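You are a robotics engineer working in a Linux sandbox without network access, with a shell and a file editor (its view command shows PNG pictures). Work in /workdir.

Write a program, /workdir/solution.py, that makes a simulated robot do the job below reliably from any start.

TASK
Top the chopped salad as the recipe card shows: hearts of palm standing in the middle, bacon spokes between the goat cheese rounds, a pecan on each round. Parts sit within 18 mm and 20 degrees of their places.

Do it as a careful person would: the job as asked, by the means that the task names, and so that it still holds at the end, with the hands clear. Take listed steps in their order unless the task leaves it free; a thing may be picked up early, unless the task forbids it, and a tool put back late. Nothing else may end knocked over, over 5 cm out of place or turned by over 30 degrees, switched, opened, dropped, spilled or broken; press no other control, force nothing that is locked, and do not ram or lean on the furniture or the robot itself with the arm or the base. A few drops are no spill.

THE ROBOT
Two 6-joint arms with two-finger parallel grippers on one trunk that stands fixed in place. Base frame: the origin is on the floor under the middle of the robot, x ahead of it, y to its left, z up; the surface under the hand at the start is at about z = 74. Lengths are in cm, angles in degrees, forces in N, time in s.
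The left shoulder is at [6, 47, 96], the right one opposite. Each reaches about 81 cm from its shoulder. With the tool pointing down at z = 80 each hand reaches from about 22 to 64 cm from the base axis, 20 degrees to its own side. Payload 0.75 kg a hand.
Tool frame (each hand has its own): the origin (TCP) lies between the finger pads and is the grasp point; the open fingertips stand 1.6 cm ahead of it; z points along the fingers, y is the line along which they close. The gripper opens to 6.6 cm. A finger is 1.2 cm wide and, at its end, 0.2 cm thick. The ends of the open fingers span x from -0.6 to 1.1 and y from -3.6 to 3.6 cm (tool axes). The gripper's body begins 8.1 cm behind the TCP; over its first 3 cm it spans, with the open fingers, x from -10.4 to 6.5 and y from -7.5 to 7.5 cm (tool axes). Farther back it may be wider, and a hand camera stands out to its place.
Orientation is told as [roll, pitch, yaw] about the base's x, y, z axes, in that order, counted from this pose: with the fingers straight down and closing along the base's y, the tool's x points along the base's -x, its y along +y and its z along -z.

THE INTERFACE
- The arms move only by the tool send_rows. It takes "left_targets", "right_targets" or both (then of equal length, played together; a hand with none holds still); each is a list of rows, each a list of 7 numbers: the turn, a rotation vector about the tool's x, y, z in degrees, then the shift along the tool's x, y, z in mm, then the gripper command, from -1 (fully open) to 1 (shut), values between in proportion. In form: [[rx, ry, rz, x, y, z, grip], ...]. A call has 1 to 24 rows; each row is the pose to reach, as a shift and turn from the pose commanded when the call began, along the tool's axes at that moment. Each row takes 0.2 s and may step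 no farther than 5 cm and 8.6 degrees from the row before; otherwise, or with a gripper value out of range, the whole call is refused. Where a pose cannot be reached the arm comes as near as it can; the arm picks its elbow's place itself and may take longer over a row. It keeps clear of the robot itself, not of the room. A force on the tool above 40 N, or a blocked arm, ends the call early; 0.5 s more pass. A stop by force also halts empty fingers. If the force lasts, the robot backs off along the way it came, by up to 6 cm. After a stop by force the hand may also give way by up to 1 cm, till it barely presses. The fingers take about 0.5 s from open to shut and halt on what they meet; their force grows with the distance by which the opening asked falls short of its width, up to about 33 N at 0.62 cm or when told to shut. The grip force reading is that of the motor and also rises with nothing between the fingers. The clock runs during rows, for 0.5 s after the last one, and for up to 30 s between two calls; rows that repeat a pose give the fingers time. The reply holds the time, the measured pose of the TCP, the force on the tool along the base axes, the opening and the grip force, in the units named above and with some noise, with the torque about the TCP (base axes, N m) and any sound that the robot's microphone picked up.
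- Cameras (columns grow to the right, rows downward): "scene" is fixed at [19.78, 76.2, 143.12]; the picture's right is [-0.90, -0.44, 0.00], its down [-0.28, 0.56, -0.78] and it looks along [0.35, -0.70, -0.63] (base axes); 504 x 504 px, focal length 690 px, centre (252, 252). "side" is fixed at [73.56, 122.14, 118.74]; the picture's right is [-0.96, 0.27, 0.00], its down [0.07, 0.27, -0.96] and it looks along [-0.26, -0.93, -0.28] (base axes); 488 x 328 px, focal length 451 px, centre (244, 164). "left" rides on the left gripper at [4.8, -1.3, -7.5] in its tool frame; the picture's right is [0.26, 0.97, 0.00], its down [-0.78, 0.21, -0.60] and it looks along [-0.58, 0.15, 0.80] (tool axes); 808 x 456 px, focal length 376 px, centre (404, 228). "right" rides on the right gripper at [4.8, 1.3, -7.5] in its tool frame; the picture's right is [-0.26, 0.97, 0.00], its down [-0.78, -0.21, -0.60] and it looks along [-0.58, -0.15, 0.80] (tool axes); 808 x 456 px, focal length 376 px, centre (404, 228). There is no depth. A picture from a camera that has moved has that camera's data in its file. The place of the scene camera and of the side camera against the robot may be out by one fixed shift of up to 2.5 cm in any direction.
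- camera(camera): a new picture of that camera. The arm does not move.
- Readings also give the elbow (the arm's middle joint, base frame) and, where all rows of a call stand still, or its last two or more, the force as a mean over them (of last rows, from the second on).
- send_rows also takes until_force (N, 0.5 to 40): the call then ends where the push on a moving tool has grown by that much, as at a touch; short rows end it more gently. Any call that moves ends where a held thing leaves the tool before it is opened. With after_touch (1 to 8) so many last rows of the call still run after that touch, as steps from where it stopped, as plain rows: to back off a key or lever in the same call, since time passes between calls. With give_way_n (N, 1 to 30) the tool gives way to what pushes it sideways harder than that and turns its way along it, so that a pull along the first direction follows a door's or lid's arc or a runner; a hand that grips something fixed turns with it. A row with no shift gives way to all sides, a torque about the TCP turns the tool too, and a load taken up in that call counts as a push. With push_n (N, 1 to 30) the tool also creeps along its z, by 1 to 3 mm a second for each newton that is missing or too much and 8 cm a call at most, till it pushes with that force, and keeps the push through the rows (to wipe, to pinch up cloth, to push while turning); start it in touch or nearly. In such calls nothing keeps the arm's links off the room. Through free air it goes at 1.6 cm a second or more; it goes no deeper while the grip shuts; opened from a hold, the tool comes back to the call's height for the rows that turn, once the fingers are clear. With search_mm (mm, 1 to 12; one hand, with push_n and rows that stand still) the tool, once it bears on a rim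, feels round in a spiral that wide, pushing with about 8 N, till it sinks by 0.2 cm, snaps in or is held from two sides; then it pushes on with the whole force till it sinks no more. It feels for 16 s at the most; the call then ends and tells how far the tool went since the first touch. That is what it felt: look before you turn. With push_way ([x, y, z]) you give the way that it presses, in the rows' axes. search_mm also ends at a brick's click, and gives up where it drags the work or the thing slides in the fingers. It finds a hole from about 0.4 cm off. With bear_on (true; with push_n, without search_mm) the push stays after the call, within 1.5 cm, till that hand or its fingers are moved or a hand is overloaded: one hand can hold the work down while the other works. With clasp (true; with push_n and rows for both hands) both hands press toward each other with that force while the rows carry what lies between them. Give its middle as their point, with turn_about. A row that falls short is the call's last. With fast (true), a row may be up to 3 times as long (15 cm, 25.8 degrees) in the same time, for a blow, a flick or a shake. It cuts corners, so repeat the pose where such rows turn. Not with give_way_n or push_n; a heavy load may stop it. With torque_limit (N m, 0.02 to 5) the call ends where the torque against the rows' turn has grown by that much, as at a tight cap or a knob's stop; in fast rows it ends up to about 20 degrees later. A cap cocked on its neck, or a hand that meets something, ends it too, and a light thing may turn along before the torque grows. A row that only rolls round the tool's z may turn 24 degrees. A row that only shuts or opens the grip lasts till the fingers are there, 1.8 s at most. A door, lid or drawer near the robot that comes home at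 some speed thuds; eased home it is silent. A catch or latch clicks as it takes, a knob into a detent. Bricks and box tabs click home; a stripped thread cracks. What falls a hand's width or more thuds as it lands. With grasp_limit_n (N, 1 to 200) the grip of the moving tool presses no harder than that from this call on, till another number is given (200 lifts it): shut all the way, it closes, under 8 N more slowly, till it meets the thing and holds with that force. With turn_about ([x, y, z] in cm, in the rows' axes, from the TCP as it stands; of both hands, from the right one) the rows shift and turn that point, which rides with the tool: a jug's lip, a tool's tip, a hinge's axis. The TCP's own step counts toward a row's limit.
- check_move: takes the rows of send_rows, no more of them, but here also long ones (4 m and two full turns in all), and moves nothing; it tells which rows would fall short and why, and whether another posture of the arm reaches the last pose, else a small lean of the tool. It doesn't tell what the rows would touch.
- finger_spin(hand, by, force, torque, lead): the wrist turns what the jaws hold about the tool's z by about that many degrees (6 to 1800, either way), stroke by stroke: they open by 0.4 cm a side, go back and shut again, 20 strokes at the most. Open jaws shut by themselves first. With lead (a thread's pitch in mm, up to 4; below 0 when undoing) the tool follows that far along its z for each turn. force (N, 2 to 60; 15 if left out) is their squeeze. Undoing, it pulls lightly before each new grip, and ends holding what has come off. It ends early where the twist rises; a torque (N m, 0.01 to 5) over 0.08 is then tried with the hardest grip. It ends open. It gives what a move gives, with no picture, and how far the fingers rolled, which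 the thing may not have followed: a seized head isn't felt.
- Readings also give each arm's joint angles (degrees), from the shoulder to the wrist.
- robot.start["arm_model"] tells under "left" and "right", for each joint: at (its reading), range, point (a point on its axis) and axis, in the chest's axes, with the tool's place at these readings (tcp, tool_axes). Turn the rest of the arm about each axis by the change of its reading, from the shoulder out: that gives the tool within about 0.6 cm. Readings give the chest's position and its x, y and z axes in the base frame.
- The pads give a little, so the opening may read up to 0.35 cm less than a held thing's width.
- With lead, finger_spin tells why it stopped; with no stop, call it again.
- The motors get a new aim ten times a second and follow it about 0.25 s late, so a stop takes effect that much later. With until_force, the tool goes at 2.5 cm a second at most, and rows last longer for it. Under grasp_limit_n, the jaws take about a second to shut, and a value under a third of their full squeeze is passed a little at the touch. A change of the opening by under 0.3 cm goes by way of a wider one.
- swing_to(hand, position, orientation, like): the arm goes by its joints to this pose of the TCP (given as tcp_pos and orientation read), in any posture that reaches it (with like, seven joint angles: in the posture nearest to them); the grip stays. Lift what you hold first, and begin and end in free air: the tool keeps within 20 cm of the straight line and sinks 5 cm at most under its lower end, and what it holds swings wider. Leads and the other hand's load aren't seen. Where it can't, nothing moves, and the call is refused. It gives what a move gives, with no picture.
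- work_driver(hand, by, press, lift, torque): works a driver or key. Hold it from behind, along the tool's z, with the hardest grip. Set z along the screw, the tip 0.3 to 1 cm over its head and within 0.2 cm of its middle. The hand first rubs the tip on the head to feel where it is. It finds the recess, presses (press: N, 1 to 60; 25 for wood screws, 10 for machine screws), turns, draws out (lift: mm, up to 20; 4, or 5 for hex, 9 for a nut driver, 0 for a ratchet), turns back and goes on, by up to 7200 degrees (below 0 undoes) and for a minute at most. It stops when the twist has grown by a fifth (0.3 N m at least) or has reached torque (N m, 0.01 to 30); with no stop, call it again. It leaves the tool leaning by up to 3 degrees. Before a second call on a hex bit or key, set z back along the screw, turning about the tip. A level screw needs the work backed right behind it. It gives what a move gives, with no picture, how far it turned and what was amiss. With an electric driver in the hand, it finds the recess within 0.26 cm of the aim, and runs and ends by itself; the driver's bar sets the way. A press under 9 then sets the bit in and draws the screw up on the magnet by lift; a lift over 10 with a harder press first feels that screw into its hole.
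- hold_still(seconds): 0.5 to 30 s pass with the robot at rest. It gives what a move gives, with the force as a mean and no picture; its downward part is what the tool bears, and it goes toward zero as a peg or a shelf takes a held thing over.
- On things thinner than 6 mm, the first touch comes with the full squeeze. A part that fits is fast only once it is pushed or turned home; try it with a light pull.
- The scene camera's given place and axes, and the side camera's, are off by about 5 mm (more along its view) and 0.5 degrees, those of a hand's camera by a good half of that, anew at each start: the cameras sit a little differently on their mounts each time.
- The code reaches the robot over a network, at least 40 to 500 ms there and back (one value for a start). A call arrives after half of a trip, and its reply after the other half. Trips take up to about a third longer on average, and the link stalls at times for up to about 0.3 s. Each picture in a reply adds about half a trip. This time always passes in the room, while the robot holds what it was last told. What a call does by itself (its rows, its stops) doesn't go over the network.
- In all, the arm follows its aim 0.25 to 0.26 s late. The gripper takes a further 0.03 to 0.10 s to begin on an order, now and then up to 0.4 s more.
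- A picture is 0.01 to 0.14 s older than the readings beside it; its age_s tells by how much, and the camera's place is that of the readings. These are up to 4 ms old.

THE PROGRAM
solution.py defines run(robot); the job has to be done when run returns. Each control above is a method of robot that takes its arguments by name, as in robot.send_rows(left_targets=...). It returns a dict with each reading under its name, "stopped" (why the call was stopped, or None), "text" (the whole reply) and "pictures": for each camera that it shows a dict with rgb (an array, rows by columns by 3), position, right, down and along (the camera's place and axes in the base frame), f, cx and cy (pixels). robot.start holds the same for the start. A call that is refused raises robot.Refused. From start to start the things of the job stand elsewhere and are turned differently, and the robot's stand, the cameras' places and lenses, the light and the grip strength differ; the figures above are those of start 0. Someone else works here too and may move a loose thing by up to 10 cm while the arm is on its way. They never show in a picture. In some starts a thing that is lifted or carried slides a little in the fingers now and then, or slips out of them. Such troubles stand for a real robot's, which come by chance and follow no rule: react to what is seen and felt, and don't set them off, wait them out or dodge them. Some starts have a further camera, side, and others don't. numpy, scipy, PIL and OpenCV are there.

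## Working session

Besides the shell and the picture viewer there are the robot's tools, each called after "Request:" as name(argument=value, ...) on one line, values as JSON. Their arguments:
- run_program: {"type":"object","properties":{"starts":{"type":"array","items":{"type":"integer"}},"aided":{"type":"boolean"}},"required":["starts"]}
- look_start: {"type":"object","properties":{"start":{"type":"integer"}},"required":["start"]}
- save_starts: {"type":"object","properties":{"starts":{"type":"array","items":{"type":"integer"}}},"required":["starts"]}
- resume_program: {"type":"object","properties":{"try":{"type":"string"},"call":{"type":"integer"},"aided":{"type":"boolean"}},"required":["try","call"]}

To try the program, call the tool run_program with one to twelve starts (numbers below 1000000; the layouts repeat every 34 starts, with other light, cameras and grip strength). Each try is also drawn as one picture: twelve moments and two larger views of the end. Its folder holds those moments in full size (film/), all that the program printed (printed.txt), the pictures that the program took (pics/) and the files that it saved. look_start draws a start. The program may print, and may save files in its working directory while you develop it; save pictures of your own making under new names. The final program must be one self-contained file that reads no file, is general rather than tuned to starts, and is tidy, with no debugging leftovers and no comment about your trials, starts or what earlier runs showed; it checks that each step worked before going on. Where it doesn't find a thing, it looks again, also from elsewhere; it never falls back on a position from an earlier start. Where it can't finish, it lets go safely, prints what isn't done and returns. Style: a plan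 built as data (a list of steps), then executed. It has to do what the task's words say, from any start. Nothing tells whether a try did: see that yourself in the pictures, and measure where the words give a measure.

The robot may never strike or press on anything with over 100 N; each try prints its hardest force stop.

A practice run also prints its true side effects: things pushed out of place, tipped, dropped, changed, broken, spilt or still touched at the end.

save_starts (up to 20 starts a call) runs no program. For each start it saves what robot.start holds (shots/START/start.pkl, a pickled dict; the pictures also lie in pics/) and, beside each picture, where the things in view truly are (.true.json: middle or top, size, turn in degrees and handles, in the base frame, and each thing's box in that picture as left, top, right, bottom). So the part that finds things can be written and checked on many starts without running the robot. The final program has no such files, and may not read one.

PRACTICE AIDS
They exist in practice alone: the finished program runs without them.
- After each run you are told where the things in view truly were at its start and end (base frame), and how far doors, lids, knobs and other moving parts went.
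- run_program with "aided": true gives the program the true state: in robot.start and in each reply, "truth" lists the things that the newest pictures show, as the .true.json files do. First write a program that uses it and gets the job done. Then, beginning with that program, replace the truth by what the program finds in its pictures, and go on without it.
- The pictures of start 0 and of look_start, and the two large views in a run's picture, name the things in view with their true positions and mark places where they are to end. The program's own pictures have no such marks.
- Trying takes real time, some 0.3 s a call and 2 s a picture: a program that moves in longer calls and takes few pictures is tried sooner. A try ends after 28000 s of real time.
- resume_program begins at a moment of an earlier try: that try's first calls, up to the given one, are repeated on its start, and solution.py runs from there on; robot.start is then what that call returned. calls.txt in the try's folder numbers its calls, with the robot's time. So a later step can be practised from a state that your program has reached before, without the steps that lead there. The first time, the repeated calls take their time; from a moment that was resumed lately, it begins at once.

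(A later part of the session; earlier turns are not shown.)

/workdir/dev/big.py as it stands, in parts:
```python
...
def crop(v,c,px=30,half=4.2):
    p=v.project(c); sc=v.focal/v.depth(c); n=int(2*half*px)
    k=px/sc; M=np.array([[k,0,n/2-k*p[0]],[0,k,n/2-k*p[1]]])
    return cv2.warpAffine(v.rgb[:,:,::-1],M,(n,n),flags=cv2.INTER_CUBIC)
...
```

Request:
run_program(starts=[1020,1021,1022,1023,1024,1025,1026,1027,1028,1029,1030,1031])

```text
start 1020: the program ran to its end; ended at 918 s after 476 calls; force stops 0; side effects: none; picture: runs/029_start1020/film.png
truly, at the start (base frame, cm): salad plate middle [54.5, 5.0, 75.4], turned -90.0 degrees; heart of palm piece middle [26.7, 13.6, 75.3], turned -11.0 degrees; heart of palm piece middle [53.0, 26.7, 76.3], turned 159.0 degrees; heart of palm piece middle [35.4, 15.3, 75.3], turned -135.0 degrees; bacon strip middle [57.5, -40.3, 74.5], turned 45.0 degrees; bacon strip middle [50.2, -13.0, 75.5], turned 84.0 degrees; bacon strip middle [51.8, -29.4, 75.5], turned 80.0 degrees; goat cheese round middle [63.0, 42.7, 75.8], turned -9.0 degrees; goat cheese round middle [61.0, 35.8, 75.8], turned -21.0 degrees; goat cheese round middle [59.0, 28.9, 75.8], turned -13.0 degrees; candied pecan middle [45.1, -15.5, 75.5], turned 27.0 degrees; candied pecan middle [46.3, -23.5, 75.5], turned -5.0 degrees; candied pecan middle [46.0, -31.9, 75.5], turned 178.0 degrees; white prep board middle [51.0, -23.5, 74.5], turned -90.0 degrees; maple prep board middle [57.1, 36.9, 74.5], turned -106.0 degrees
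truly, at the end (base frame, cm): salad plate middle [54.5, 5.0, 75.4], turned -90.0 degrees; heart of palm piece middle [53.5, 7.0, 78.1], turned 77.0 degrees; heart of palm piece middle [56.8, 5.1, 78.1], turned 174.0 degrees; heart of palm piece middle [53.6, 3.2, 78.1], turned -33.0 degrees; bacon strip middle [58.0, -0.5, 77.3], turned -59.0 degrees; bacon strip middle [48.0, 4.9, 77.3], turned 179.0 degrees; bacon strip middle [57.9, 10.8, 77.3], turned 62.0 degrees; goat cheese round middle [51.3, 11.0, 77.6], turned 14.0 degrees; goat cheese round middle [51.5, -0.9, 77.6], turned -112.0 degrees; goat cheese round middle [61.3, 5.2, 77.6], turned -45.0 degrees; candied pecan middle [61.3, 5.2, 78.9], turned -178.0 degrees; candied pecan middle [51.0, -0.9, 78.9], turned -119.0 degrees; candied pecan middle [51.6, 11.0, 78.9], turned 120.0 degrees; white prep board middle [51.0, -23.5, 74.5], turned -90.0 degrees; maple prep board middle [57.0, 36.9, 74.5], turned -105.0 degrees
The salad is topped.

start 1021: the program ran to its end; ended at 967 s after 459 calls; force stops 0; side effects: none; picture: runs/029_start1021/film.png
truly, at the start (base frame, cm): salad plate middle [56.4, -1.0, 75.4], turned -88.0 degrees; heart of palm piece middle [62.5, 29.3, 75.3], turned -24.0 degrees; heart of palm piece middle [65.4, 17.3, 75.3], turned 130.0 degrees; heart of palm piece middle [46.9, 36.1, 76.3], turned 75.0 degrees; bacon strip middle [56.4, -31.1, 75.5], turned 83.0 degrees; bacon strip middle [31.9, -6.5, 74.5], turned -105.0 degrees; bacon strip middle [59.3, -50.6, 74.5], turned -175.0 degrees; goat cheese round middle [54.5, 44.7, 75.5], turned -9.0 degrees; goat cheese round middle [53.3, 36.4, 75.8], turned -85.0 degrees; goat cheese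 round middle [53.9, 25.0, 75.8], turned 6.0 degrees; candied pecan middle [47.0, -19.0, 75.5], turned 71.0 degrees; candied pecan middle [45.4, -28.7, 75.5], turned 173.0 degrees; candied pecan middle [45.6, -36.0, 75.5], turned 93.0 degrees; white prep board middle [52.0, -28.9, 74.5], turned -91.0 degrees; maple prep board middle [49.6, 32.0, 74.5], turned -87.0 degrees
truly, at the end (base frame, cm): salad plate middle [56.4, -1.0, 75.4], turned -88.0 degrees; heart of palm piece middle [55.2, 0.5, 78.1], turned -69.0 degrees; heart of palm piece middle [58.1, -1.5, 78.1], turned 94.0 degrees; heart of palm piece middle [55.2, -2.9, 78.1], turned 60.0 degrees; bacon strip middle [60.0, -6.9, 77.3], turned -59.0 degrees; bacon strip middle [59.3, 4.2, 77.3], turned 56.0 degrees; bacon strip middle [50.1, -0.8, 77.3], turned -179.0 degrees; goat cheese round middle [53.2, -6.8, 77.6], turned -31.0 degrees; goat cheese round middle [62.9, -1.0, 77.6], turned -138.0 degrees; goat cheese round middle [52.7, 4.5, 77.6], turned -19.0 degrees; candied pecan middle [52.8, 4.1, 78.9], turned 124.0 degrees; candied pecan middle [53.0, -6.9, 78.9], turned -117.0 degrees; candied pecan middle [62.8, -0.9, 78.9], turned -178.0 degrees; maple prep board middle [49.6, 32.0, 74.5], turned -87.0 degrees; white prep board middle [52.2, -28.9, 74.5], turned -91.0 degrees
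The salad is topped.

start 1022: the program ran to its end; ended at 901 s after 451 calls; force stops 0; side effects: none; picture: runs/029_start1022/film.png
truly, at the start (base frame, cm): salad plate middle [53.6, 6.5, 75.4], turned -91.0 degrees; heart of palm piece middle [35.0, 13.9, 75.3], turned 106.0 degrees; heart of palm piece middle [28.8, 35.6, 75.3], turned -92.0 degrees; heart of palm piece middle [44.6, 37.3, 76.3], turned -9.0 degrees; bacon strip middle [58.5, -18.8, 75.5], turned 34.0 degrees; bacon strip middle [34.2, -38.1, 74.5], turned -171.0 degrees; bacon strip middle [60.2, -25.2, 75.5], turned -159.0 degrees; goat cheese round middle [65.3, 48.8, 74.8], turned -23.0 degrees; goat cheese round middle [55.0, 33.5, 75.8], turned -5.0 degrees; goat cheese round middle [54.3, 24.3, 75.8], turned 81.0 degrees; candied pecan middle [46.1, -18.6, 75.5], turned 13.0 degrees; candied pecan middle [45.6, -23.5, 75.5], turned -9.0 degrees; candied pecan middle [47.6, -32.9, 75.5], turned 9.0 degrees; white prep board middle [51.5, -25.2, 74.5], turned -84.0 degrees; maple prep board middle [51.0, 33.5, 74.5], turned -90.0 degrees
truly, at the end (base frame, cm): salad plate middle [53.6, 6.5, 75.4], turned -91.0 degrees; heart of palm piece middle [55.6, 6.6, 78.1], turned 70.0 degrees; heart of palm piece middle [52.4, 8.4, 78.1], turned 129.0 degrees; heart of palm piece middle [52.4, 4.9, 78.1], turned -28.0 degrees; bacon strip middle [57.0, 12.1, 77.3], turned 61.0 degrees; bacon strip middle [56.8, 0.8, 77.3], turned -61.0 degrees; bacon strip middle [47.3, 6.6, 77.3], turned 180.0 degrees; goat cheese round middle [50.1, 12.3, 77.6], turned -23.0 degrees; goat cheese round middle [50.1, 0.7, 77.6], turned -119.0 degrees; goat cheese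 round middle [60.3, 6.7, 77.6], turned 68.0 degrees; candied pecan middle [60.0, 6.7, 78.9], turned -177.0 degrees; candied pecan middle [50.4, 0.7, 78.9], turned -120.0 degrees; candied pecan middle [50.2, 12.3, 78.9], turned -63.0 degrees; maple prep board middle [51.0, 33.5, 74.5], turned -90.0 degrees; white prep board middle [51.8, -25.1, 74.5], turned -84.0 degrees
The salad is topped.

start 1023: the program ran to its end; ended at 941 s after 447 calls; force stops 0; side effects: none; picture: runs/029_start1023/film.png
truly, at the start (base frame, cm): salad plate middle [58.5, 5.3, 75.4], turned -90.0 degrees; heart of palm piece middle [41.9, 34.4, 76.3], turned 92.0 degrees; heart of palm piece middle [59.6, 31.8, 75.3], turned 29.0 degrees; heart of palm piece middle [33.1, 44.3, 75.2], turned 68.0 degrees; bacon strip middle [58.7, -14.9, 75.5], turned 126.0 degrees; bacon strip middle [68.3, -13.2, 74.5], turned -93.0 degrees; bacon strip middle [55.9, -42.6, 74.5], turned 101.0 degrees; goat cheese round middle [49.7, 45.4, 75.4], turned 9.0 degrees; goat cheese round middle [48.6, 36.5, 75.8], turned 45.0 degrees; goat cheese round middle [44.4, 26.1, 75.8], turned 120.0 degrees; candied pecan middle [46.3, -16.3, 75.5], turned 7.0 degrees; candied pecan middle [46.3, -23.5, 75.5], turned -5.0 degrees; candied pecan middle [47.9, -31.0, 75.5], turned 30.0 degrees; white prep board middle [51.0, -23.5, 74.5], turned -90.0 degrees; maple prep board middle [41.8, 34.5, 74.5], turned -107.0 degrees
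truly, at the end (base frame, cm): salad plate middle [58.5, 5.3, 75.4], turned -90.0 degrees; heart of palm piece middle [57.1, 4.0, 78.1], turned -103.0 degrees; heart of palm piece middle [60.5, 5.3, 78.1], turned -2.0 degrees; heart of palm piece middle [57.2, 7.3, 78.1], turned -62.0 degrees; bacon strip middle [61.9, 11.2, 77.3], turned 59.0 degrees; bacon strip middle [51.7, 5.5, 77.3], turned 179.0 degrees; bacon strip middle [61.9, -0.4, 77.3], turned -59.0 degrees; goat cheese round middle [65.3, 5.2, 77.6], turned -65.0 degrees; goat cheese round middle [55.0, 11.2, 77.6], turned 68.0 degrees; goat cheese round middle [54.8, -0.2, 77.6], turned 134.0 degrees; candied pecan middle [65.1, 5.2, 78.9], turned 173.0 degrees; candied pecan middle [55.0, -0.5, 78.9], turned -120.0 degrees; candied pecan middle [54.9, 11.0, 78.9], turned -59.0 degrees; maple prep board middle [41.8, 34.5, 74.5], turned -107.0 degrees; white prep board middle [51.1, -23.4, 74.5], turned -90.0 degrees
The salad is topped.

start 1024: the program ran to its end; ended at 1502 s after 520 calls; force stops 0; side effects: none; picture: runs/029_start1024/film.png
truly, at the start (base frame, cm): salad plate middle [56.5, -1.5, 75.4], turned -90.0 degrees; heart of palm piece middle [42.3, 36.4, 75.3], turned 117.0 degrees; heart of palm piece middle [30.3, 17.8, 75.3], turned -77.0 degrees; heart of palm piece middle [38.8, 16.7, 75.3], turned -57.0 degrees; bacon strip middle [48.1, -42.9, 75.0], turned 10.0 degrees; bacon strip middle [49.4, -23.9, 75.5], turned -92.0 degrees; bacon strip middle [60.5, -37.0, 75.0], turned 54.0 degrees; goat cheese round middle [69.8, 33.7, 75.8], turned -16.0 degrees; goat cheese round middle [67.0, 27.1, 75.8], turned -28.0 degrees; goat cheese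 round middle [64.1, 18.7, 75.8], turned 95.0 degrees; candied pecan middle [41.9, -22.7, 75.5], turned -68.0 degrees; candied pecan middle [42.7, -31.2, 75.5], turned 8.0 degrees; candied pecan middle [44.4, -38.2, 75.5], turned 16.0 degrees; white prep board middle [47.3, -30.1, 74.5], turned -77.0 degrees; maple prep board middle [63.3, 28.7, 74.5], turned -113.0 degrees
truly, at the end (base frame, cm): salad plate middle [56.5, -1.5, 75.4], turned -90.0 degrees; heart of palm piece middle [55.2, -3.5, 78.1], turned 70.0 degrees; heart of palm piece middle [55.3, 0.5, 78.1], turned 172.0 degrees; heart of palm piece middle [58.5, -1.5, 78.1], turned -120.0 degrees; bacon strip middle [60.0, -7.1, 77.3], turned -56.0 degrees; bacon strip middle [59.8, 4.6, 77.3], turned 60.0 degrees; bacon strip middle [55.7, -37.9, 74.5], turned 97.0 degrees; goat cheese round middle [69.8, 33.7, 75.8], turned -16.0 degrees; goat cheese round middle [67.0, 27.1, 75.8], turned -28.0 degrees; goat cheese round middle [64.1, 18.7, 75.8], turned 95.0 degrees; candied pecan middle [40.7, -22.5, 75.5], turned -75.0 degrees; candied pecan middle [40.8, -31.0, 75.5], turned 2.0 degrees; candied pecan middle [41.9, -38.2, 75.5], turned 11.0 degrees; white prep board middle [45.0, -30.4, 74.5], turned -84.0 degrees
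Not finished: the parts would not stay in their places. Not in place: 1 x bacon strip, 3 x goat cheese round, 3 x pecan.

start 1025: the program ran to its end; ended at 1127 s after 492 calls; force stops 0; side effects: none; picture: runs/029_start1025/film.png
truly, at the start (base frame, cm): salad plate middle [58.3, -4.4, 75.4], turned -92.0 degrees; heart of palm piece middle [57.6, 36.5, 75.3], turned -80.0 degrees; heart of palm piece middle [34.9, 21.8, 76.3], turned -144.0 degrees; heart of palm piece middle [63.9, 32.6, 75.3], turned -59.0 degrees; bacon strip middle [36.9, 1.2, 74.5], turned -13.0 degrees; bacon strip middle [55.3, -52.4, 74.5], turned 32.0 degrees; bacon strip middle [63.9, -23.3, 74.5], turned 67.0 degrees; goat cheese round middle [49.0, 31.9, 75.8], turned -2.0 degrees; goat cheese round middle [47.8, 24.8, 75.8], turned -14.0 degrees; goat cheese round middle [46.7, 17.7, 75.8], turned -6.0 degrees; candied pecan middle [42.1, -22.9, 75.4], turned 96.0 degrees; candied pecan middle [43.7, -32.6, 75.5], turned 103.0 degrees; candied pecan middle [41.8, -41.9, 75.5], turned 1.0 degrees; white prep board middle [46.8, -34.8, 74.5], turned -92.0 degrees; maple prep board middle [43.9, 25.5, 74.5], turned -99.0 degrees
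truly, at the end (base frame, cm): salad plate middle [58.3, -4.4, 75.4], turned -92.0 degrees; heart of palm piece middle [57.2, -5.9, 78.1], turned -108.0 degrees; heart of palm piece middle [60.4, -4.1, 78.1], turned -169.0 degrees; heart of palm piece middle [56.8, -2.7, 78.1], turned -123.0 degrees; bacon strip middle [51.7, -4.1, 77.3], turned 179.0 degrees; bacon strip middle [61.7, -10.2, 77.3], turned -57.0 degrees; bacon strip middle [61.6, 1.4, 77.3], turned 60.0 degrees; goat cheese round middle [54.7, -9.9, 77.6], turned 1.0 degrees; goat cheese round middle [64.9, -4.4, 77.6], turned -110.0 degrees; goat cheese round middle [54.9, 1.4, 77.6], turned 64.0 degrees; candied pecan middle [54.8, -10.1, 78.9], turned 60.0 degrees; candied pecan middle [64.9, -4.2, 78.9], turned -174.0 degrees; candied pecan middle [54.7, 1.3, 78.9], turned -61.0 degrees; white prep board middle [46.6, -34.8, 74.5], turned -92.0 degrees; maple prep board middle [43.9, 25.5, 74.5], turned -99.0 degrees
The salad is topped.

start 1026: the program ran to its end; ended at 919 s after 483 calls; force stops 0; side effects: none; picture: runs/029_start1026/film.png
truly, at the start (base frame, cm): salad plate middle [58.5, -6.7, 75.4], turned -91.0 degrees; heart of palm piece middle [69.8, 27.2, 75.3], turned -34.0 degrees; heart of palm piece middle [60.7, 20.8, 75.3], turned 44.0 degrees; heart of palm piece middle [33.4, 35.4, 75.2], turned -177.0 degrees; bacon strip middle [29.9, -38.6, 74.5], turned -106.0 degrees; bacon strip middle [53.2, -25.2, 75.5], turned -167.0 degrees; bacon strip middle [64.5, -42.3, 74.5], turned -168.0 degrees; goat cheese round middle [43.7, 29.0, 75.8], turned 13.0 degrees; goat cheese round middle [44.5, 21.9, 75.8], turned 1.0 degrees; goat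 cheese round middle [45.2, 14.7, 75.8], turned 9.0 degrees; candied pecan middle [45.4, -26.8, 75.5], turned 8.0 degrees; candied pecan middle [44.4, -35.0, 75.5], turned -40.0 degrees; candied pecan middle [45.7, -41.2, 75.5], turned 4.0 degrees; maple prep board middle [40.5, 21.4, 74.5], turned -84.0 degrees; white prep board middle [50.3, -34.0, 74.5], turned -89.0 degrees
truly, at the end (base frame, cm): salad plate middle [58.5, -6.7, 75.4], turned -91.0 degrees; heart of palm piece middle [57.3, -9.0, 78.1], turned -70.0 degrees; heart of palm piece middle [57.3, -4.9, 78.1], turned -8.0 degrees; heart of palm piece middle [60.5, -7.0, 78.1], turned -177.0 degrees; bacon strip middle [62.0, -1.0, 77.3], turned 59.0 degrees; bacon strip middle [61.5, -13.1, 77.3], turned -59.0 degrees; bacon strip middle [52.1, -6.8, 77.3], turned 178.0 degrees; goat cheese round middle [64.5, -7.5, 77.6], turned -57.0 degrees; goat cheese round middle [55.1, -12.4, 77.6], turned 38.0 degrees; goat cheese round middle [54.7, -1.2, 77.6], turned -33.0 degrees; candied pecan middle [55.0, -1.1, 78.9], turned -63.0 degrees; candied pecan middle [64.3, -7.2, 78.9], turned -10.0 degrees; candied pecan middle [55.1, -12.7, 78.9], turned -123.0 degrees; maple prep board middle [40.5, 21.4, 74.5], turned -84.0 degrees; white prep board middle [50.7, -33.8, 74.5], turned -89.0 degrees
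The salad is topped.

start 1027: the program ran to its end; ended at 904 s after 384 calls; force stops 0; side effects: none; picture: runs/029_start1027/film.png
truly, at the start (base frame, cm): salad plate middle [50.3, 0.8, 75.4], turned -92.0 degrees; heart of palm piece middle [38.1, 41.3, 76.3], turned -21.0 degrees; heart of palm piece middle [68.7, 18.1, 75.3], turned 15.0 degrees; heart of palm piece middle [46.3, 27.2, 76.3], turned 74.0 degrees; bacon strip middle [58.6, -24.6, 75.5], turned -135.0 degrees; bacon strip middle [31.1, -8.3, 74.5], turned 69.0 degrees; bacon strip middle [58.7, -44.4, 75.5], turned 171.0 degrees; goat cheese round middle [46.6, 41.3, 75.8], turned 48.0 degrees; goat cheese round middle [50.8, 34.0, 75.8], turned 13.0 degrees; goat cheese round middle [53.1, 27.1, 75.8], turned 21.0 degrees; candied pecan middle [50.1, -20.5, 75.0], turned 178.0 degrees; candied pecan middle [48.6, -32.5, 75.5], turned -15.0 degrees; candied pecan middle [49.0, -39.0, 75.5], turned 88.0 degrees; maple prep board middle [47.0, 32.7, 74.5], turned -72.0 degrees; white prep board middle [53.2, -33.3, 74.5], turned -100.0 degrees
truly, at the end (base frame, cm): salad plate middle [50.4, 0.8, 75.4], turned -92.0 degrees; heart of palm piece middle [49.2, -0.8, 78.1], turned 55.0 degrees; heart of palm piece middle [49.0, 2.6, 78.1], turned -8.0 degrees; heart of palm piece middle [52.3, 0.8, 78.1], turned -132.0 degrees; bacon strip middle [53.7, -5.2, 77.3], turned -66.0 degrees; bacon strip middle [54.1, 6.5, 77.3], turned 54.0 degrees; bacon strip middle [43.6, 0.8, 77.3], turned 179.0 degrees; goat cheese round middle [47.1, 6.5, 77.6], turned 72.0 degrees; goat cheese round middle [46.7, -4.8, 77.6], turned -95.0 degrees; goat cheese round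 middle [56.7, 0.3, 77.6], turned 112.0 degrees; candied pecan middle [46.9, 6.6, 78.9], turned 118.0 degrees; candied pecan middle [46.4, -5.0, 78.9], turned -117.0 degrees; candied pecan middle [56.9, 0.3, 78.9], turned 179.0 degrees; maple prep board middle [47.0, 32.7, 74.5], turned -72.0 degrees; white prep board middle [53.6, -33.4, 74.5], turned -99.0 degrees
The salad is topped.

start 1028: the program ran to its end; ended at 901 s after 436 calls; force stops 0; side effects: none; picture: runs/029_start1028/film.png
truly, at the start (base frame, cm): salad plate middle [54.1, 1.0, 75.4], turned -2.0 degrees; heart of palm piece middle [70.8, 21.8, 75.3], turned 49.0 degrees; heart of palm piece middle [75.3, 25.5, 75.3], turned 86.0 degrees; heart of palm piece middle [62.1, 28.2, 75.2], turned -72.0 degrees; bacon strip middle [28.1, -17.9, 74.5], turned -158.0 degrees; bacon strip middle [40.2, -48.7, 74.5], turned -124.0 degrees; bacon strip middle [67.7, -18.6, 74.5], turned -57.0 degrees; goat cheese round middle [49.3, 41.2, 75.8], turned -166.0 degrees; goat cheese round middle [52.2, 32.5, 75.8], turned 15.0 degrees; goat cheese round middle [54.6, 25.7, 75.8], turned 23.0 degrees; candied pecan middle [46.7, -16.6, 75.3], turned -113.0 degrees; candied pecan middle [46.5, -26.2, 75.5], turned -108.0 degrees; candied pecan middle [46.3, -35.7, 75.5], turned 3.0 degrees; maple prep board middle [48.4, 31.1, 74.5], turned -70.0 degrees; white prep board middle [51.0, -28.5, 74.5], turned -90.0 degrees
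truly, at the end (base frame, cm): salad plate middle [54.0, 1.0, 75.4], turned -3.0 degrees; heart of palm piece middle [52.0, 0.1, 78.1], turned 50.0 degrees; heart of palm piece middle [54.0, 2.9, 78.1], turned 15.0 degrees; heart of palm piece middle [55.8, 0.2, 78.1], turned 116.0 degrees; bacon strip middle [53.6, -5.7, 77.3], turned -95.0 degrees; bacon strip middle [60.2, 4.2, 77.3], turned 32.0 degrees; bacon strip middle [48.5, 4.6, 77.3], turned 148.0 degrees; goat cheese round middle [48.0, -2.1, 77.6], turned -77.0 degrees; goat cheese round middle [54.1, 8.0, 77.6], turned 66.0 degrees; goat cheese round middle [59.5, -2.3, 77.6], turned -80.0 degrees; candied pecan middle [47.9, -2.5, 78.9], turned -154.0 degrees; candied pecan middle [59.7, -2.6, 78.9], turned -30.0 degrees; candied pecan middle [54.4, 8.1, 78.9], turned 84.0 degrees; maple prep board middle [48.4, 31.1, 74.5], turned -70.0 degrees; white prep board middle [51.2, -28.5, 74.5], turned -90.0 degrees
The salad is topped.

start 1029: the program ran to its end; ended at 901 s after 437 calls; force stops 0; side effects: none; picture: runs/029_start1029/film.png
truly, at the start (base frame, cm): salad plate middle [55.4, 5.3, 75.4], turned -86.0 degrees; heart of palm piece middle [34.2, 42.5, 75.3], turned 91.0 degrees; heart of palm piece middle [37.4, 11.0, 75.3], turned -118.0 degrees; heart of palm piece middle [47.2, 26.0, 76.3], turned -158.0 degrees; bacon strip middle [54.7, -17.8, 75.0], turned -3.0 degrees; bacon strip middle [31.3, 0.6, 74.5], turned 178.0 degrees; bacon strip middle [64.9, -24.5, 74.5], turned -169.0 degrees; goat cheese round middle [63.7, 40.3, 74.8], turned 140.0 degrees; goat cheese round middle [51.1, 36.1, 75.8], turned 1.0 degrees; goat cheese round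 middle [51.8, 29.0, 75.8], turned 9.0 degrees; candied pecan middle [39.5, -16.1, 75.5], turned -21.0 degrees; candied pecan middle [40.4, -27.0, 75.5], turned 8.0 degrees; candied pecan middle [43.1, -34.0, 75.5], turned 70.0 degrees; maple prep board middle [47.1, 35.7, 74.5], turned -84.0 degrees; white prep board middle [45.0, -26.0, 74.5], turned -77.0 degrees
truly, at the end (base frame, cm): salad plate middle [55.4, 5.3, 75.4], turned -86.0 degrees; heart of palm piece middle [54.2, 7.1, 78.1], turned -13.0 degrees; heart of palm piece middle [56.7, 5.9, 78.1], turned -57.0 degrees; heart of palm piece middle [54.4, 3.7, 78.1], turned -157.0 degrees; bacon strip middle [58.2, 11.4, 77.3], turned 63.0 degrees; bacon strip middle [58.9, 0.1, 77.3], turned -59.0 degrees; bacon strip middle [48.4, 5.1, 77.3], turned -175.0 degrees; goat cheese round middle [51.4, 11.0, 77.6], turned 135.0 degrees; goat cheese round middle [52.1, -0.5, 77.6], turned -143.0 degrees; goat cheese round middle [62.0, 5.9, 77.6], turned 66.0 degrees; candied pecan middle [52.2, -0.6, 78.9], turned 64.0 degrees; candied pecan middle [61.7, 5.9, 78.9], turned -175.0 degrees; candied pecan middle [51.4, 11.1, 78.9], turned -58.0 degrees; maple prep board middle [47.1, 35.7, 74.5], turned -84.0 degrees; white prep board middle [45.2, -25.8, 74.5], turned -79.0 degrees
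The salad is topped.

start 1030: the program ran to its end; ended at 934 s after 491 calls; force stops 0; side effects: none; picture: runs/029_start1030/film.png
truly, at the start (base frame, cm): salad plate middle [57.2, -4.1, 75.4], turned -86.0 degrees; heart of palm piece middle [74.5, 26.5, 75.3], turned 56.0 degrees; heart of palm piece middle [43.0, 19.9, 76.3], turned 143.0 degrees; heart of palm piece middle [54.5, 38.4, 75.3], turned -171.0 degrees; bacon strip middle [34.5, -22.1, 74.5], turned 62.0 degrees; bacon strip middle [58.5, -47.6, 75.3], turned -92.0 degrees; bacon strip middle [67.0, -30.3, 74.5], turned 96.0 degrees; goat cheese round middle [55.0, 30.7, 75.8], turned 7.0 degrees; goat cheese round middle [55.0, 23.5, 75.8], turned -5.0 degrees; goat cheese round middle [55.0, 16.3, 75.8], turned 3.0 degrees; candied pecan middle [44.0, -29.3, 75.5], turned 12.0 degrees; candied pecan middle [45.2, -34.3, 75.5], turned -70.0 degrees; candied pecan middle [46.4, -39.4, 75.5], turned 164.0 degrees; maple prep board middle [51.0, 23.5, 74.5], turned -90.0 degrees
truly, at the end (base frame, cm): salad plate middle [57.1, -4.1, 75.4], turned -86.0 degrees; heart of palm piece middle [55.8, -6.4, 78.1], turned 99.0 degrees; heart of palm piece middle [59.0, -4.3, 78.1], turned 121.0 degrees; heart of palm piece middle [56.1, -2.5, 78.1], turned 79.0 degrees; bacon strip middle [61.1, -9.6, 77.3], turned -59.0 degrees; bacon strip middle [60.0, 1.5, 77.3], turned 58.0 degrees; bacon strip middle [50.0, -4.7, 77.3], turned -178.0 degrees; goat cheese round middle [63.6, -4.0, 77.6], turned -64.0 degrees; goat cheese round middle [54.1, -10.6, 77.6], turned -125.0 degrees; goat cheese round middle [53.7, 1.3, 77.6], turned -52.0 degrees; candied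 pecan middle [53.4, 1.2, 78.9], turned 126.0 degrees; candied pecan middle [63.2, -4.4, 78.9], turned 10.0 degrees; candied pecan middle [54.0, -10.2, 78.9], turned -116.0 degrees; white prep board middle [49.2, -36.2, 74.5], turned -85.0 degrees; maple prep board middle [51.0, 23.5, 74.5], turned -90.0 degrees
The salad is topped.

start 1031: the program ran to its end; ended at 966 s after 439 calls; force stops 0; side effects: none; picture: runs/029_start1031/film.png
truly, at the start (base frame, cm): salad plate middle [57.5, 5.9, 75.4], turned -86.0 degrees; heart of palm piece middle [32.6, 43.7, 75.3], turned 29.0 degrees; heart of palm piece middle [41.9, 31.2, 75.3], turned -22.0 degrees; heart of palm piece middle [52.8, 32.7, 76.3], turned -63.0 degrees; bacon strip middle [68.9, -30.1, 75.1], turned -138.0 degrees; bacon strip middle [38.7, -38.9, 74.5], turned -159.0 degrees; bacon strip middle [28.6, -15.0, 74.5], turned -30.0 degrees; goat cheese round middle [48.5, 49.6, 74.8], turned -19.0 degrees; goat cheese round middle [60.6, 36.5, 75.8], turned 12.0 degrees; goat cheese round middle [62.8, 29.6, 75.8], turned 20.0 degrees; candied pecan middle [50.3, -20.5, 75.5], turned 22.0 degrees; candied pecan middle [53.2, -24.9, 75.5], turned -108.0 degrees; candied pecan middle [53.9, -34.4, 75.5], turned 18.0 degrees; white prep board middle [56.6, -26.2, 74.5], turned -75.0 degrees
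truly, at the end (base frame, cm): salad plate middle [57.5, 5.9, 75.4], turned -86.0 degrees; heart of palm piece middle [56.3, 7.8, 78.1], turned -94.0 degrees; heart of palm piece middle [56.1, 4.3, 78.1], turned -70.0 degrees; heart of palm piece middle [59.3, 6.4, 78.1], turned -31.0 degrees; bacon strip middle [50.7, 5.2, 77.3], turned -179.0 degrees; bacon strip middle [61.0, 0.4, 77.3], turned -56.0 degrees; bacon strip middle [60.6, 12.2, 77.3], turned 61.0 degrees; goat cheese round middle [53.6, 11.6, 77.6], turned 22.0 degrees; goat cheese round middle [54.2, 0.0, 77.6], turned -75.0 degrees; goat cheese round middle [63.8, 6.6, 77.6], turned -5.0 degrees; candied pecan middle [63.6, 7.1, 78.9], turned -172.0 degrees; candied pecan middle [53.8, -0.7, 78.9], turned -114.0 degrees; candied pecan middle [53.3, 11.8, 78.9], turned 124.0 degrees; maple prep board middle [56.8, 35.3, 74.5], turned -73.0 degrees; white prep board middle [56.8, -26.1, 74.5], turned -75.0 degrees
The salad is topped.
```

View /workdir/runs/029_start1024/film.png

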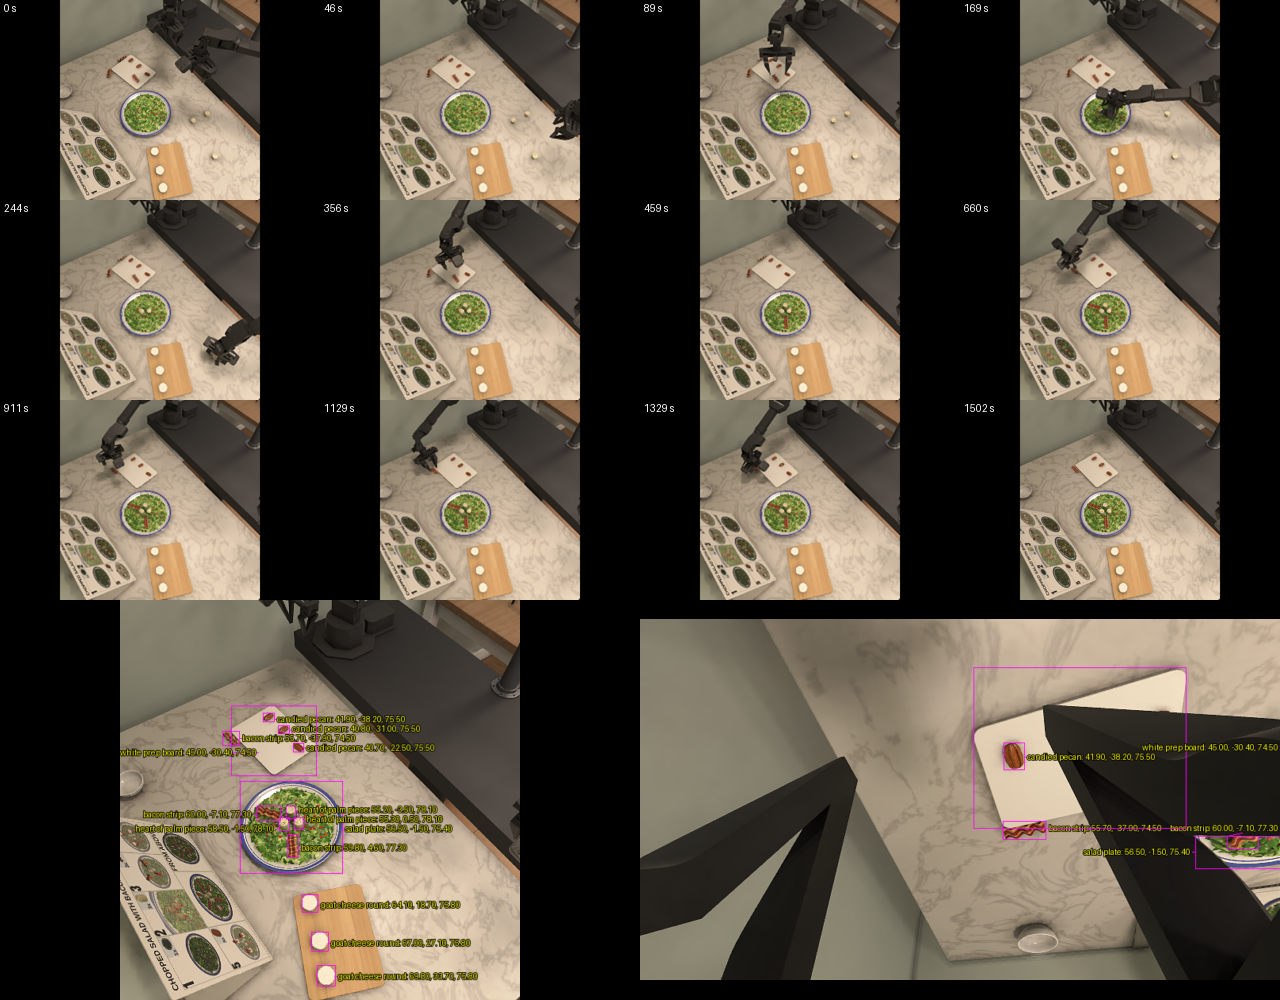

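```bash
cd /workdir && python3 - <<'P'
import glob, json, numpy as np
np.set_printoptions(precision=1,suppress=True,linewidth=200)
F=sorted(glob.glob('runs/029_start1024/pics/*_right.json'))
print(len(F), json.load(open(F[20])).keys())
out=[]
for f in F[11:]:
    j=json.load(open(f)); p=np.array(j['position']); a=np.array(j['along']); t=p+a*(75-p[2])/a[2]
    out.append('%s:(%.0f,%.0f,%.0f)'%(f.split('/')[-1][:3],*p))
print(' '.join(out))
P
```

```text
105 dict_keys(['position', 'right', 'down', 'along', 'f', 'cx', 'cy', 'age_s'])
145:(34,7,91) 154:(56,-3,95) 161:(46,2,100) 164:(46,3,101) 167:(44,-11,96) 170:(58,-14,96) 173:(49,-30,93) 184:(38,-1,95) 191:(43,-4,98) 220:(53,-32,97) 222:(37,-43,97) 224:(53,-53,97) 229:(57,-48,88) 241:(58,-14,91) 248:(62,-19,99) 251:(63,-47,100) 253:(50,-38,97) 255:(61,-26,97) 258:(67,-33,92) 268:(61,-26,97) 270:(48,-38,98) 273:(64,-46,99) 276:(58,-24,86) 287:(60,-25,97) 289:(47,-38,97) 291:(64,-45,99) 293:(57,-39,92) 304:(63,-46,99) 306:(45,-39,96) 308:(59,-26,96) 310:(55,-22,83) 318:(59,-25,96) 320:(45,-38,97) 322:(63,-46,98) 324:(55,-35,92) 335:(62,-46,99) 337:(45,-39,96) 339:(58,-26,96) 341:(55,-27,88) 352:(59,-25,98) 354:(46,-38,97) 356:(62,-46,99) 360:(58,-27,88) 370:(59,-25,96) 372:(46,-38,97) 374:(62,-46,99) 377:(56,-39,92) 388:(62,-46,99) 390:(45,-39,95) 392:(58,-26,96) 396:(55,-39,92) 406:(62,-46,97) 408:(45,-38,97) 410:(59,-25,98) 413:(52,-22,81) 422:(59,-26,96) 424:(46,-38,96) 426:(63,-46,97) 428:(59,-48,87) 439:(62,-46,98) 441:(46,-38,97) 443:(59,-25,98) 445:(58,-36,92) 456:(59,-26,97) 458:(46,-38,97) 460:(62,-46,99) 462:(54,-33,92) 470:(62,-46,99) 472:(45,-39,96) 475:(58,-26,96) 477:(60,-25,86) 486:(59,-25,96) 488:(46,-38,97) 490:(62,-46,99) 494:(52,-28,88) 504:(59,-25,98) 506:(46,-38,97) 508:(62,-46,99) 510:(60,-40,92) 521:(63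,-46,97) 523:(46,-38,97) 525:(59,-26,98) 528:(55,-32,93) 538:(62,-46,98) 540:(45,-39,97) 542:(59,-26,98) 545:(57,-22,83) 554:(59,-26,96) 556:(44,-39,97) 558:(62,-46,98) 560:(57,-52,83) 568:(62,-47,98) 570:(45,-39,97) 573:(59,-26,97)
```

```bash
cd /workdir && python3 - <<'P'
import glob, json, numpy as np
from PIL import Image, ImageDraw
N=[220,229,251,258,268,276,287,293,304,310,318,324,341,377,445,560]
im=Image.new('RGB',(1600,1200))
for i,n in enumerate(N):
    f='runs/029_start1024/pics/%03d_right'%n; j=json.load(open(f+'.json'))
    l=(np.array([58,-37.3,74.7])-j['position'])@np.array([j['right'],j['down'],j['along']]).T
    u,v=l[:2]/l[2]*j['f']+[j['cx'],j['cy']]; r=7.5/l[2]*j['f']
    c=Image.open(f+'.png').crop((int(u-r),int(v-r*.75),int(u+r),int(v+r*.75))).resize((400,300),Image.LANCZOS)
    ImageDraw.Draw(c).text((4,4),str(n),fill=(0,0,255)); im.paste(c,(i%4*400,i//4*300))
im.save('/tmp/v.png')
P
```

```text
(no output)
```

View /tmp/v.png

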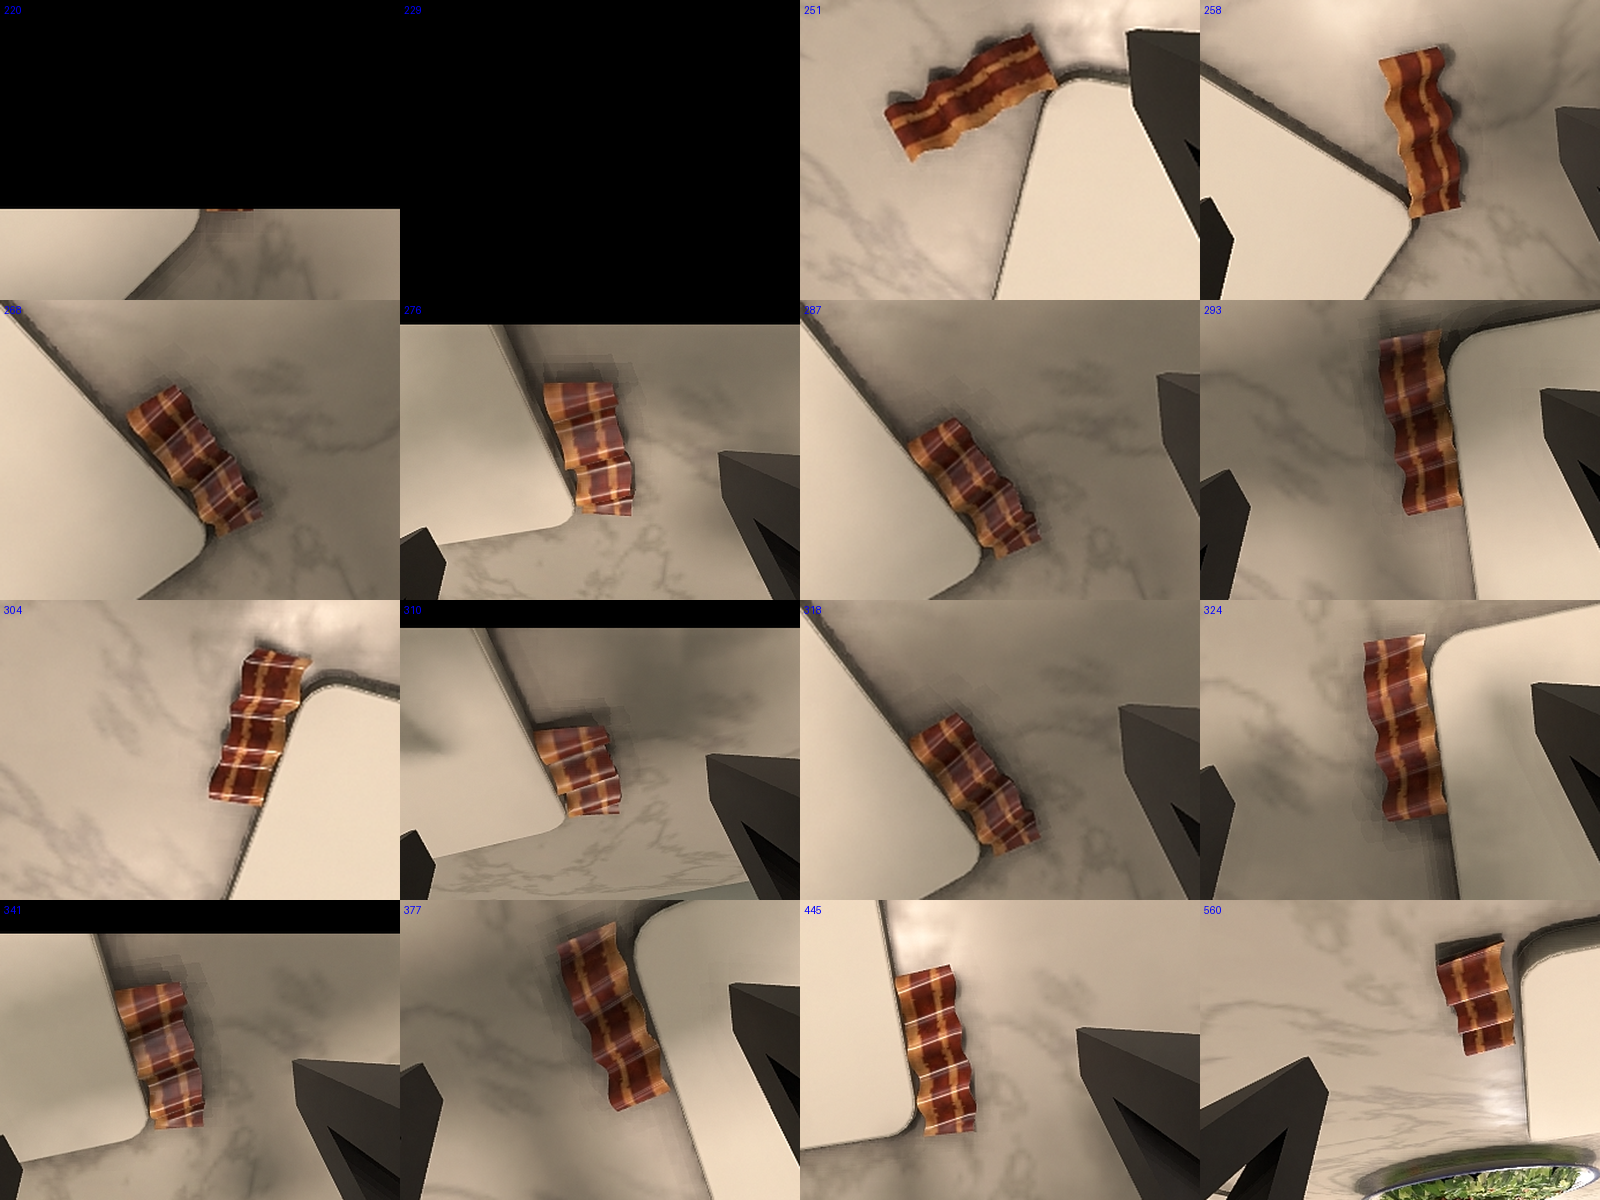

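```bash
cd /workdir && cat dev/far.py; grep -h "PICK.*b\[ *\(59\|60\|61\)\.[0-9]* -3[67]" -A7 runs/02[23]_start{72,38,4,106}/trace.txt runs/0{19,20}_start{72,38,4}/trace.txt 2>/dev/null | cut -c1-170 | head -30; grep -n "camera" runs/029_start1024/calls.txt | awk -F: '$1>215 && $1<275' | tr '\n' ';' | cut -c1-600
```

```text
# ==== development harness: lay the bacon far out and across the arm first
PLAN = PLAN[1:2]
_survey0 = Cook.survey
def _far(c):
    _survey0(c)
    if _ST.get('far'): return
    _ST['far'] = True; arm = c.arms[1]
    rng = np.random.default_rng(int(abs(c.scene.middle[0]) * 1000))
    for part, b in zip(sorted(c.scene.of(BACON), key=lambda p: -norm(p.centre - arm.shoulder)), (26.5, 18, 10)):
        reach = rng.uniform(69.6, 71.0); spot = arm.shoulder * [1, 1, 0] + heading(b) * reach + UP * 74.5
        holds = holds_of(BACON, False); ok = np.flatnonzero(abs(holds.axes[:, 0, 2]) < 0.01)
        for attempt in range(3):
            costs = hand_poses(arm, part, holds, clearances(c.scene, part), True).costs
            i = np.argmin(costs + 8 * abs(holds.axes[:, 0, 2]))
            k = Carry(0, arm, part, holds[i], part)
            if c.pick(k): break
            c.find_again(part); part = c.scene.parts[-1]
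        else: continue
        arm.rise(4.5)
        yaw = b + rng.uniform(-10, 10)
        opts = [turn(heading(yaw + 90) * -lean) @ turn(UP * (yaw + s)) @ holds.axes[i] for s in (90, -90) for lean in (44, 48, 52)]
        tip = spot + UP * 1.3
        axes = max(opts, key=lambda a: min(arm.slack(tip, a), 0.5) - 0.001 * angle_between(a[:, 2], -UP))
        c.go(arm, (np.r_[tip[:2], TRAVEL_HEIGHT], axes)); arm.ease_to(tip, axes, 2.5 * UP); c.withdraw(arm, 3.4)
        part.centre = spot; c.find_again(part); _say('FAR set', round(reach, 1), 'reach now %.1f' % norm((c.scene.parts[-1].centre - arm.shoulder)[:2]), 'off radial %d' % wrap(bearing(c.scene.parts[-1].axes[:, 0]) - b, 180))
    _say('FAR done')
Cook.survey = _far
 502.2 PICK call 225 right cost 3.0 b[ 61.23 -36.28  74.5 ] t0 y59 q0.97 => b[50.1  -0.82 77.3 ] t0 y-179 q0.00
 517.3   confirm b[ 61.22 -36.28  74.5 ] t0 y58 q1.00  TRUE[ 60.5 -37.1  74.5] t0 y57
 522.5   ease [ 61.22 -36.28  73.85] lean0 slack 2.6 short [-0.01 -0.03 -0.29] calls 4 aim-pose [ 0.17  0.18 -0.93] sup 6.3
 527.1   grip calls 3 slid [0.38 0.25 0.48] sup -1.1 g 10.2
 527.1   picked True w 2.12
 534.6   hold  w 2.12 shift [ 0.34 -0.01  0.32] turn [-0.   -0.    0.22]
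 541.1   ease [49.76 -0.82 77.89] lean15 slack 1.7 short [ 0.09 -0.02  0.03] calls 5 aim-pose [ 0.    0.24 -0.1 ] sup -2.1
 546.4   confirm b[50.46 -0.82 77.28] t0 y179 q0.92  TRUE[49.9 -1.5 77.3] t0 y179
216:216 567.0 s camera;218:218 572.8 s camera;220:220 590.9 s camera;230:230 613.1 s camera;232:232 619.1 s camera;234:234 625.0 s camera;237:237 642.8 s camera;247:247 663.3 s camera;249:249 669.2 s camera;251:251 674.9 s camera;253:253 685.3 s camera;263:263 705.3 s camera;265:265 711.1 s camera;267:267 716.9 s camera;269:269 729.3 s camera;
```

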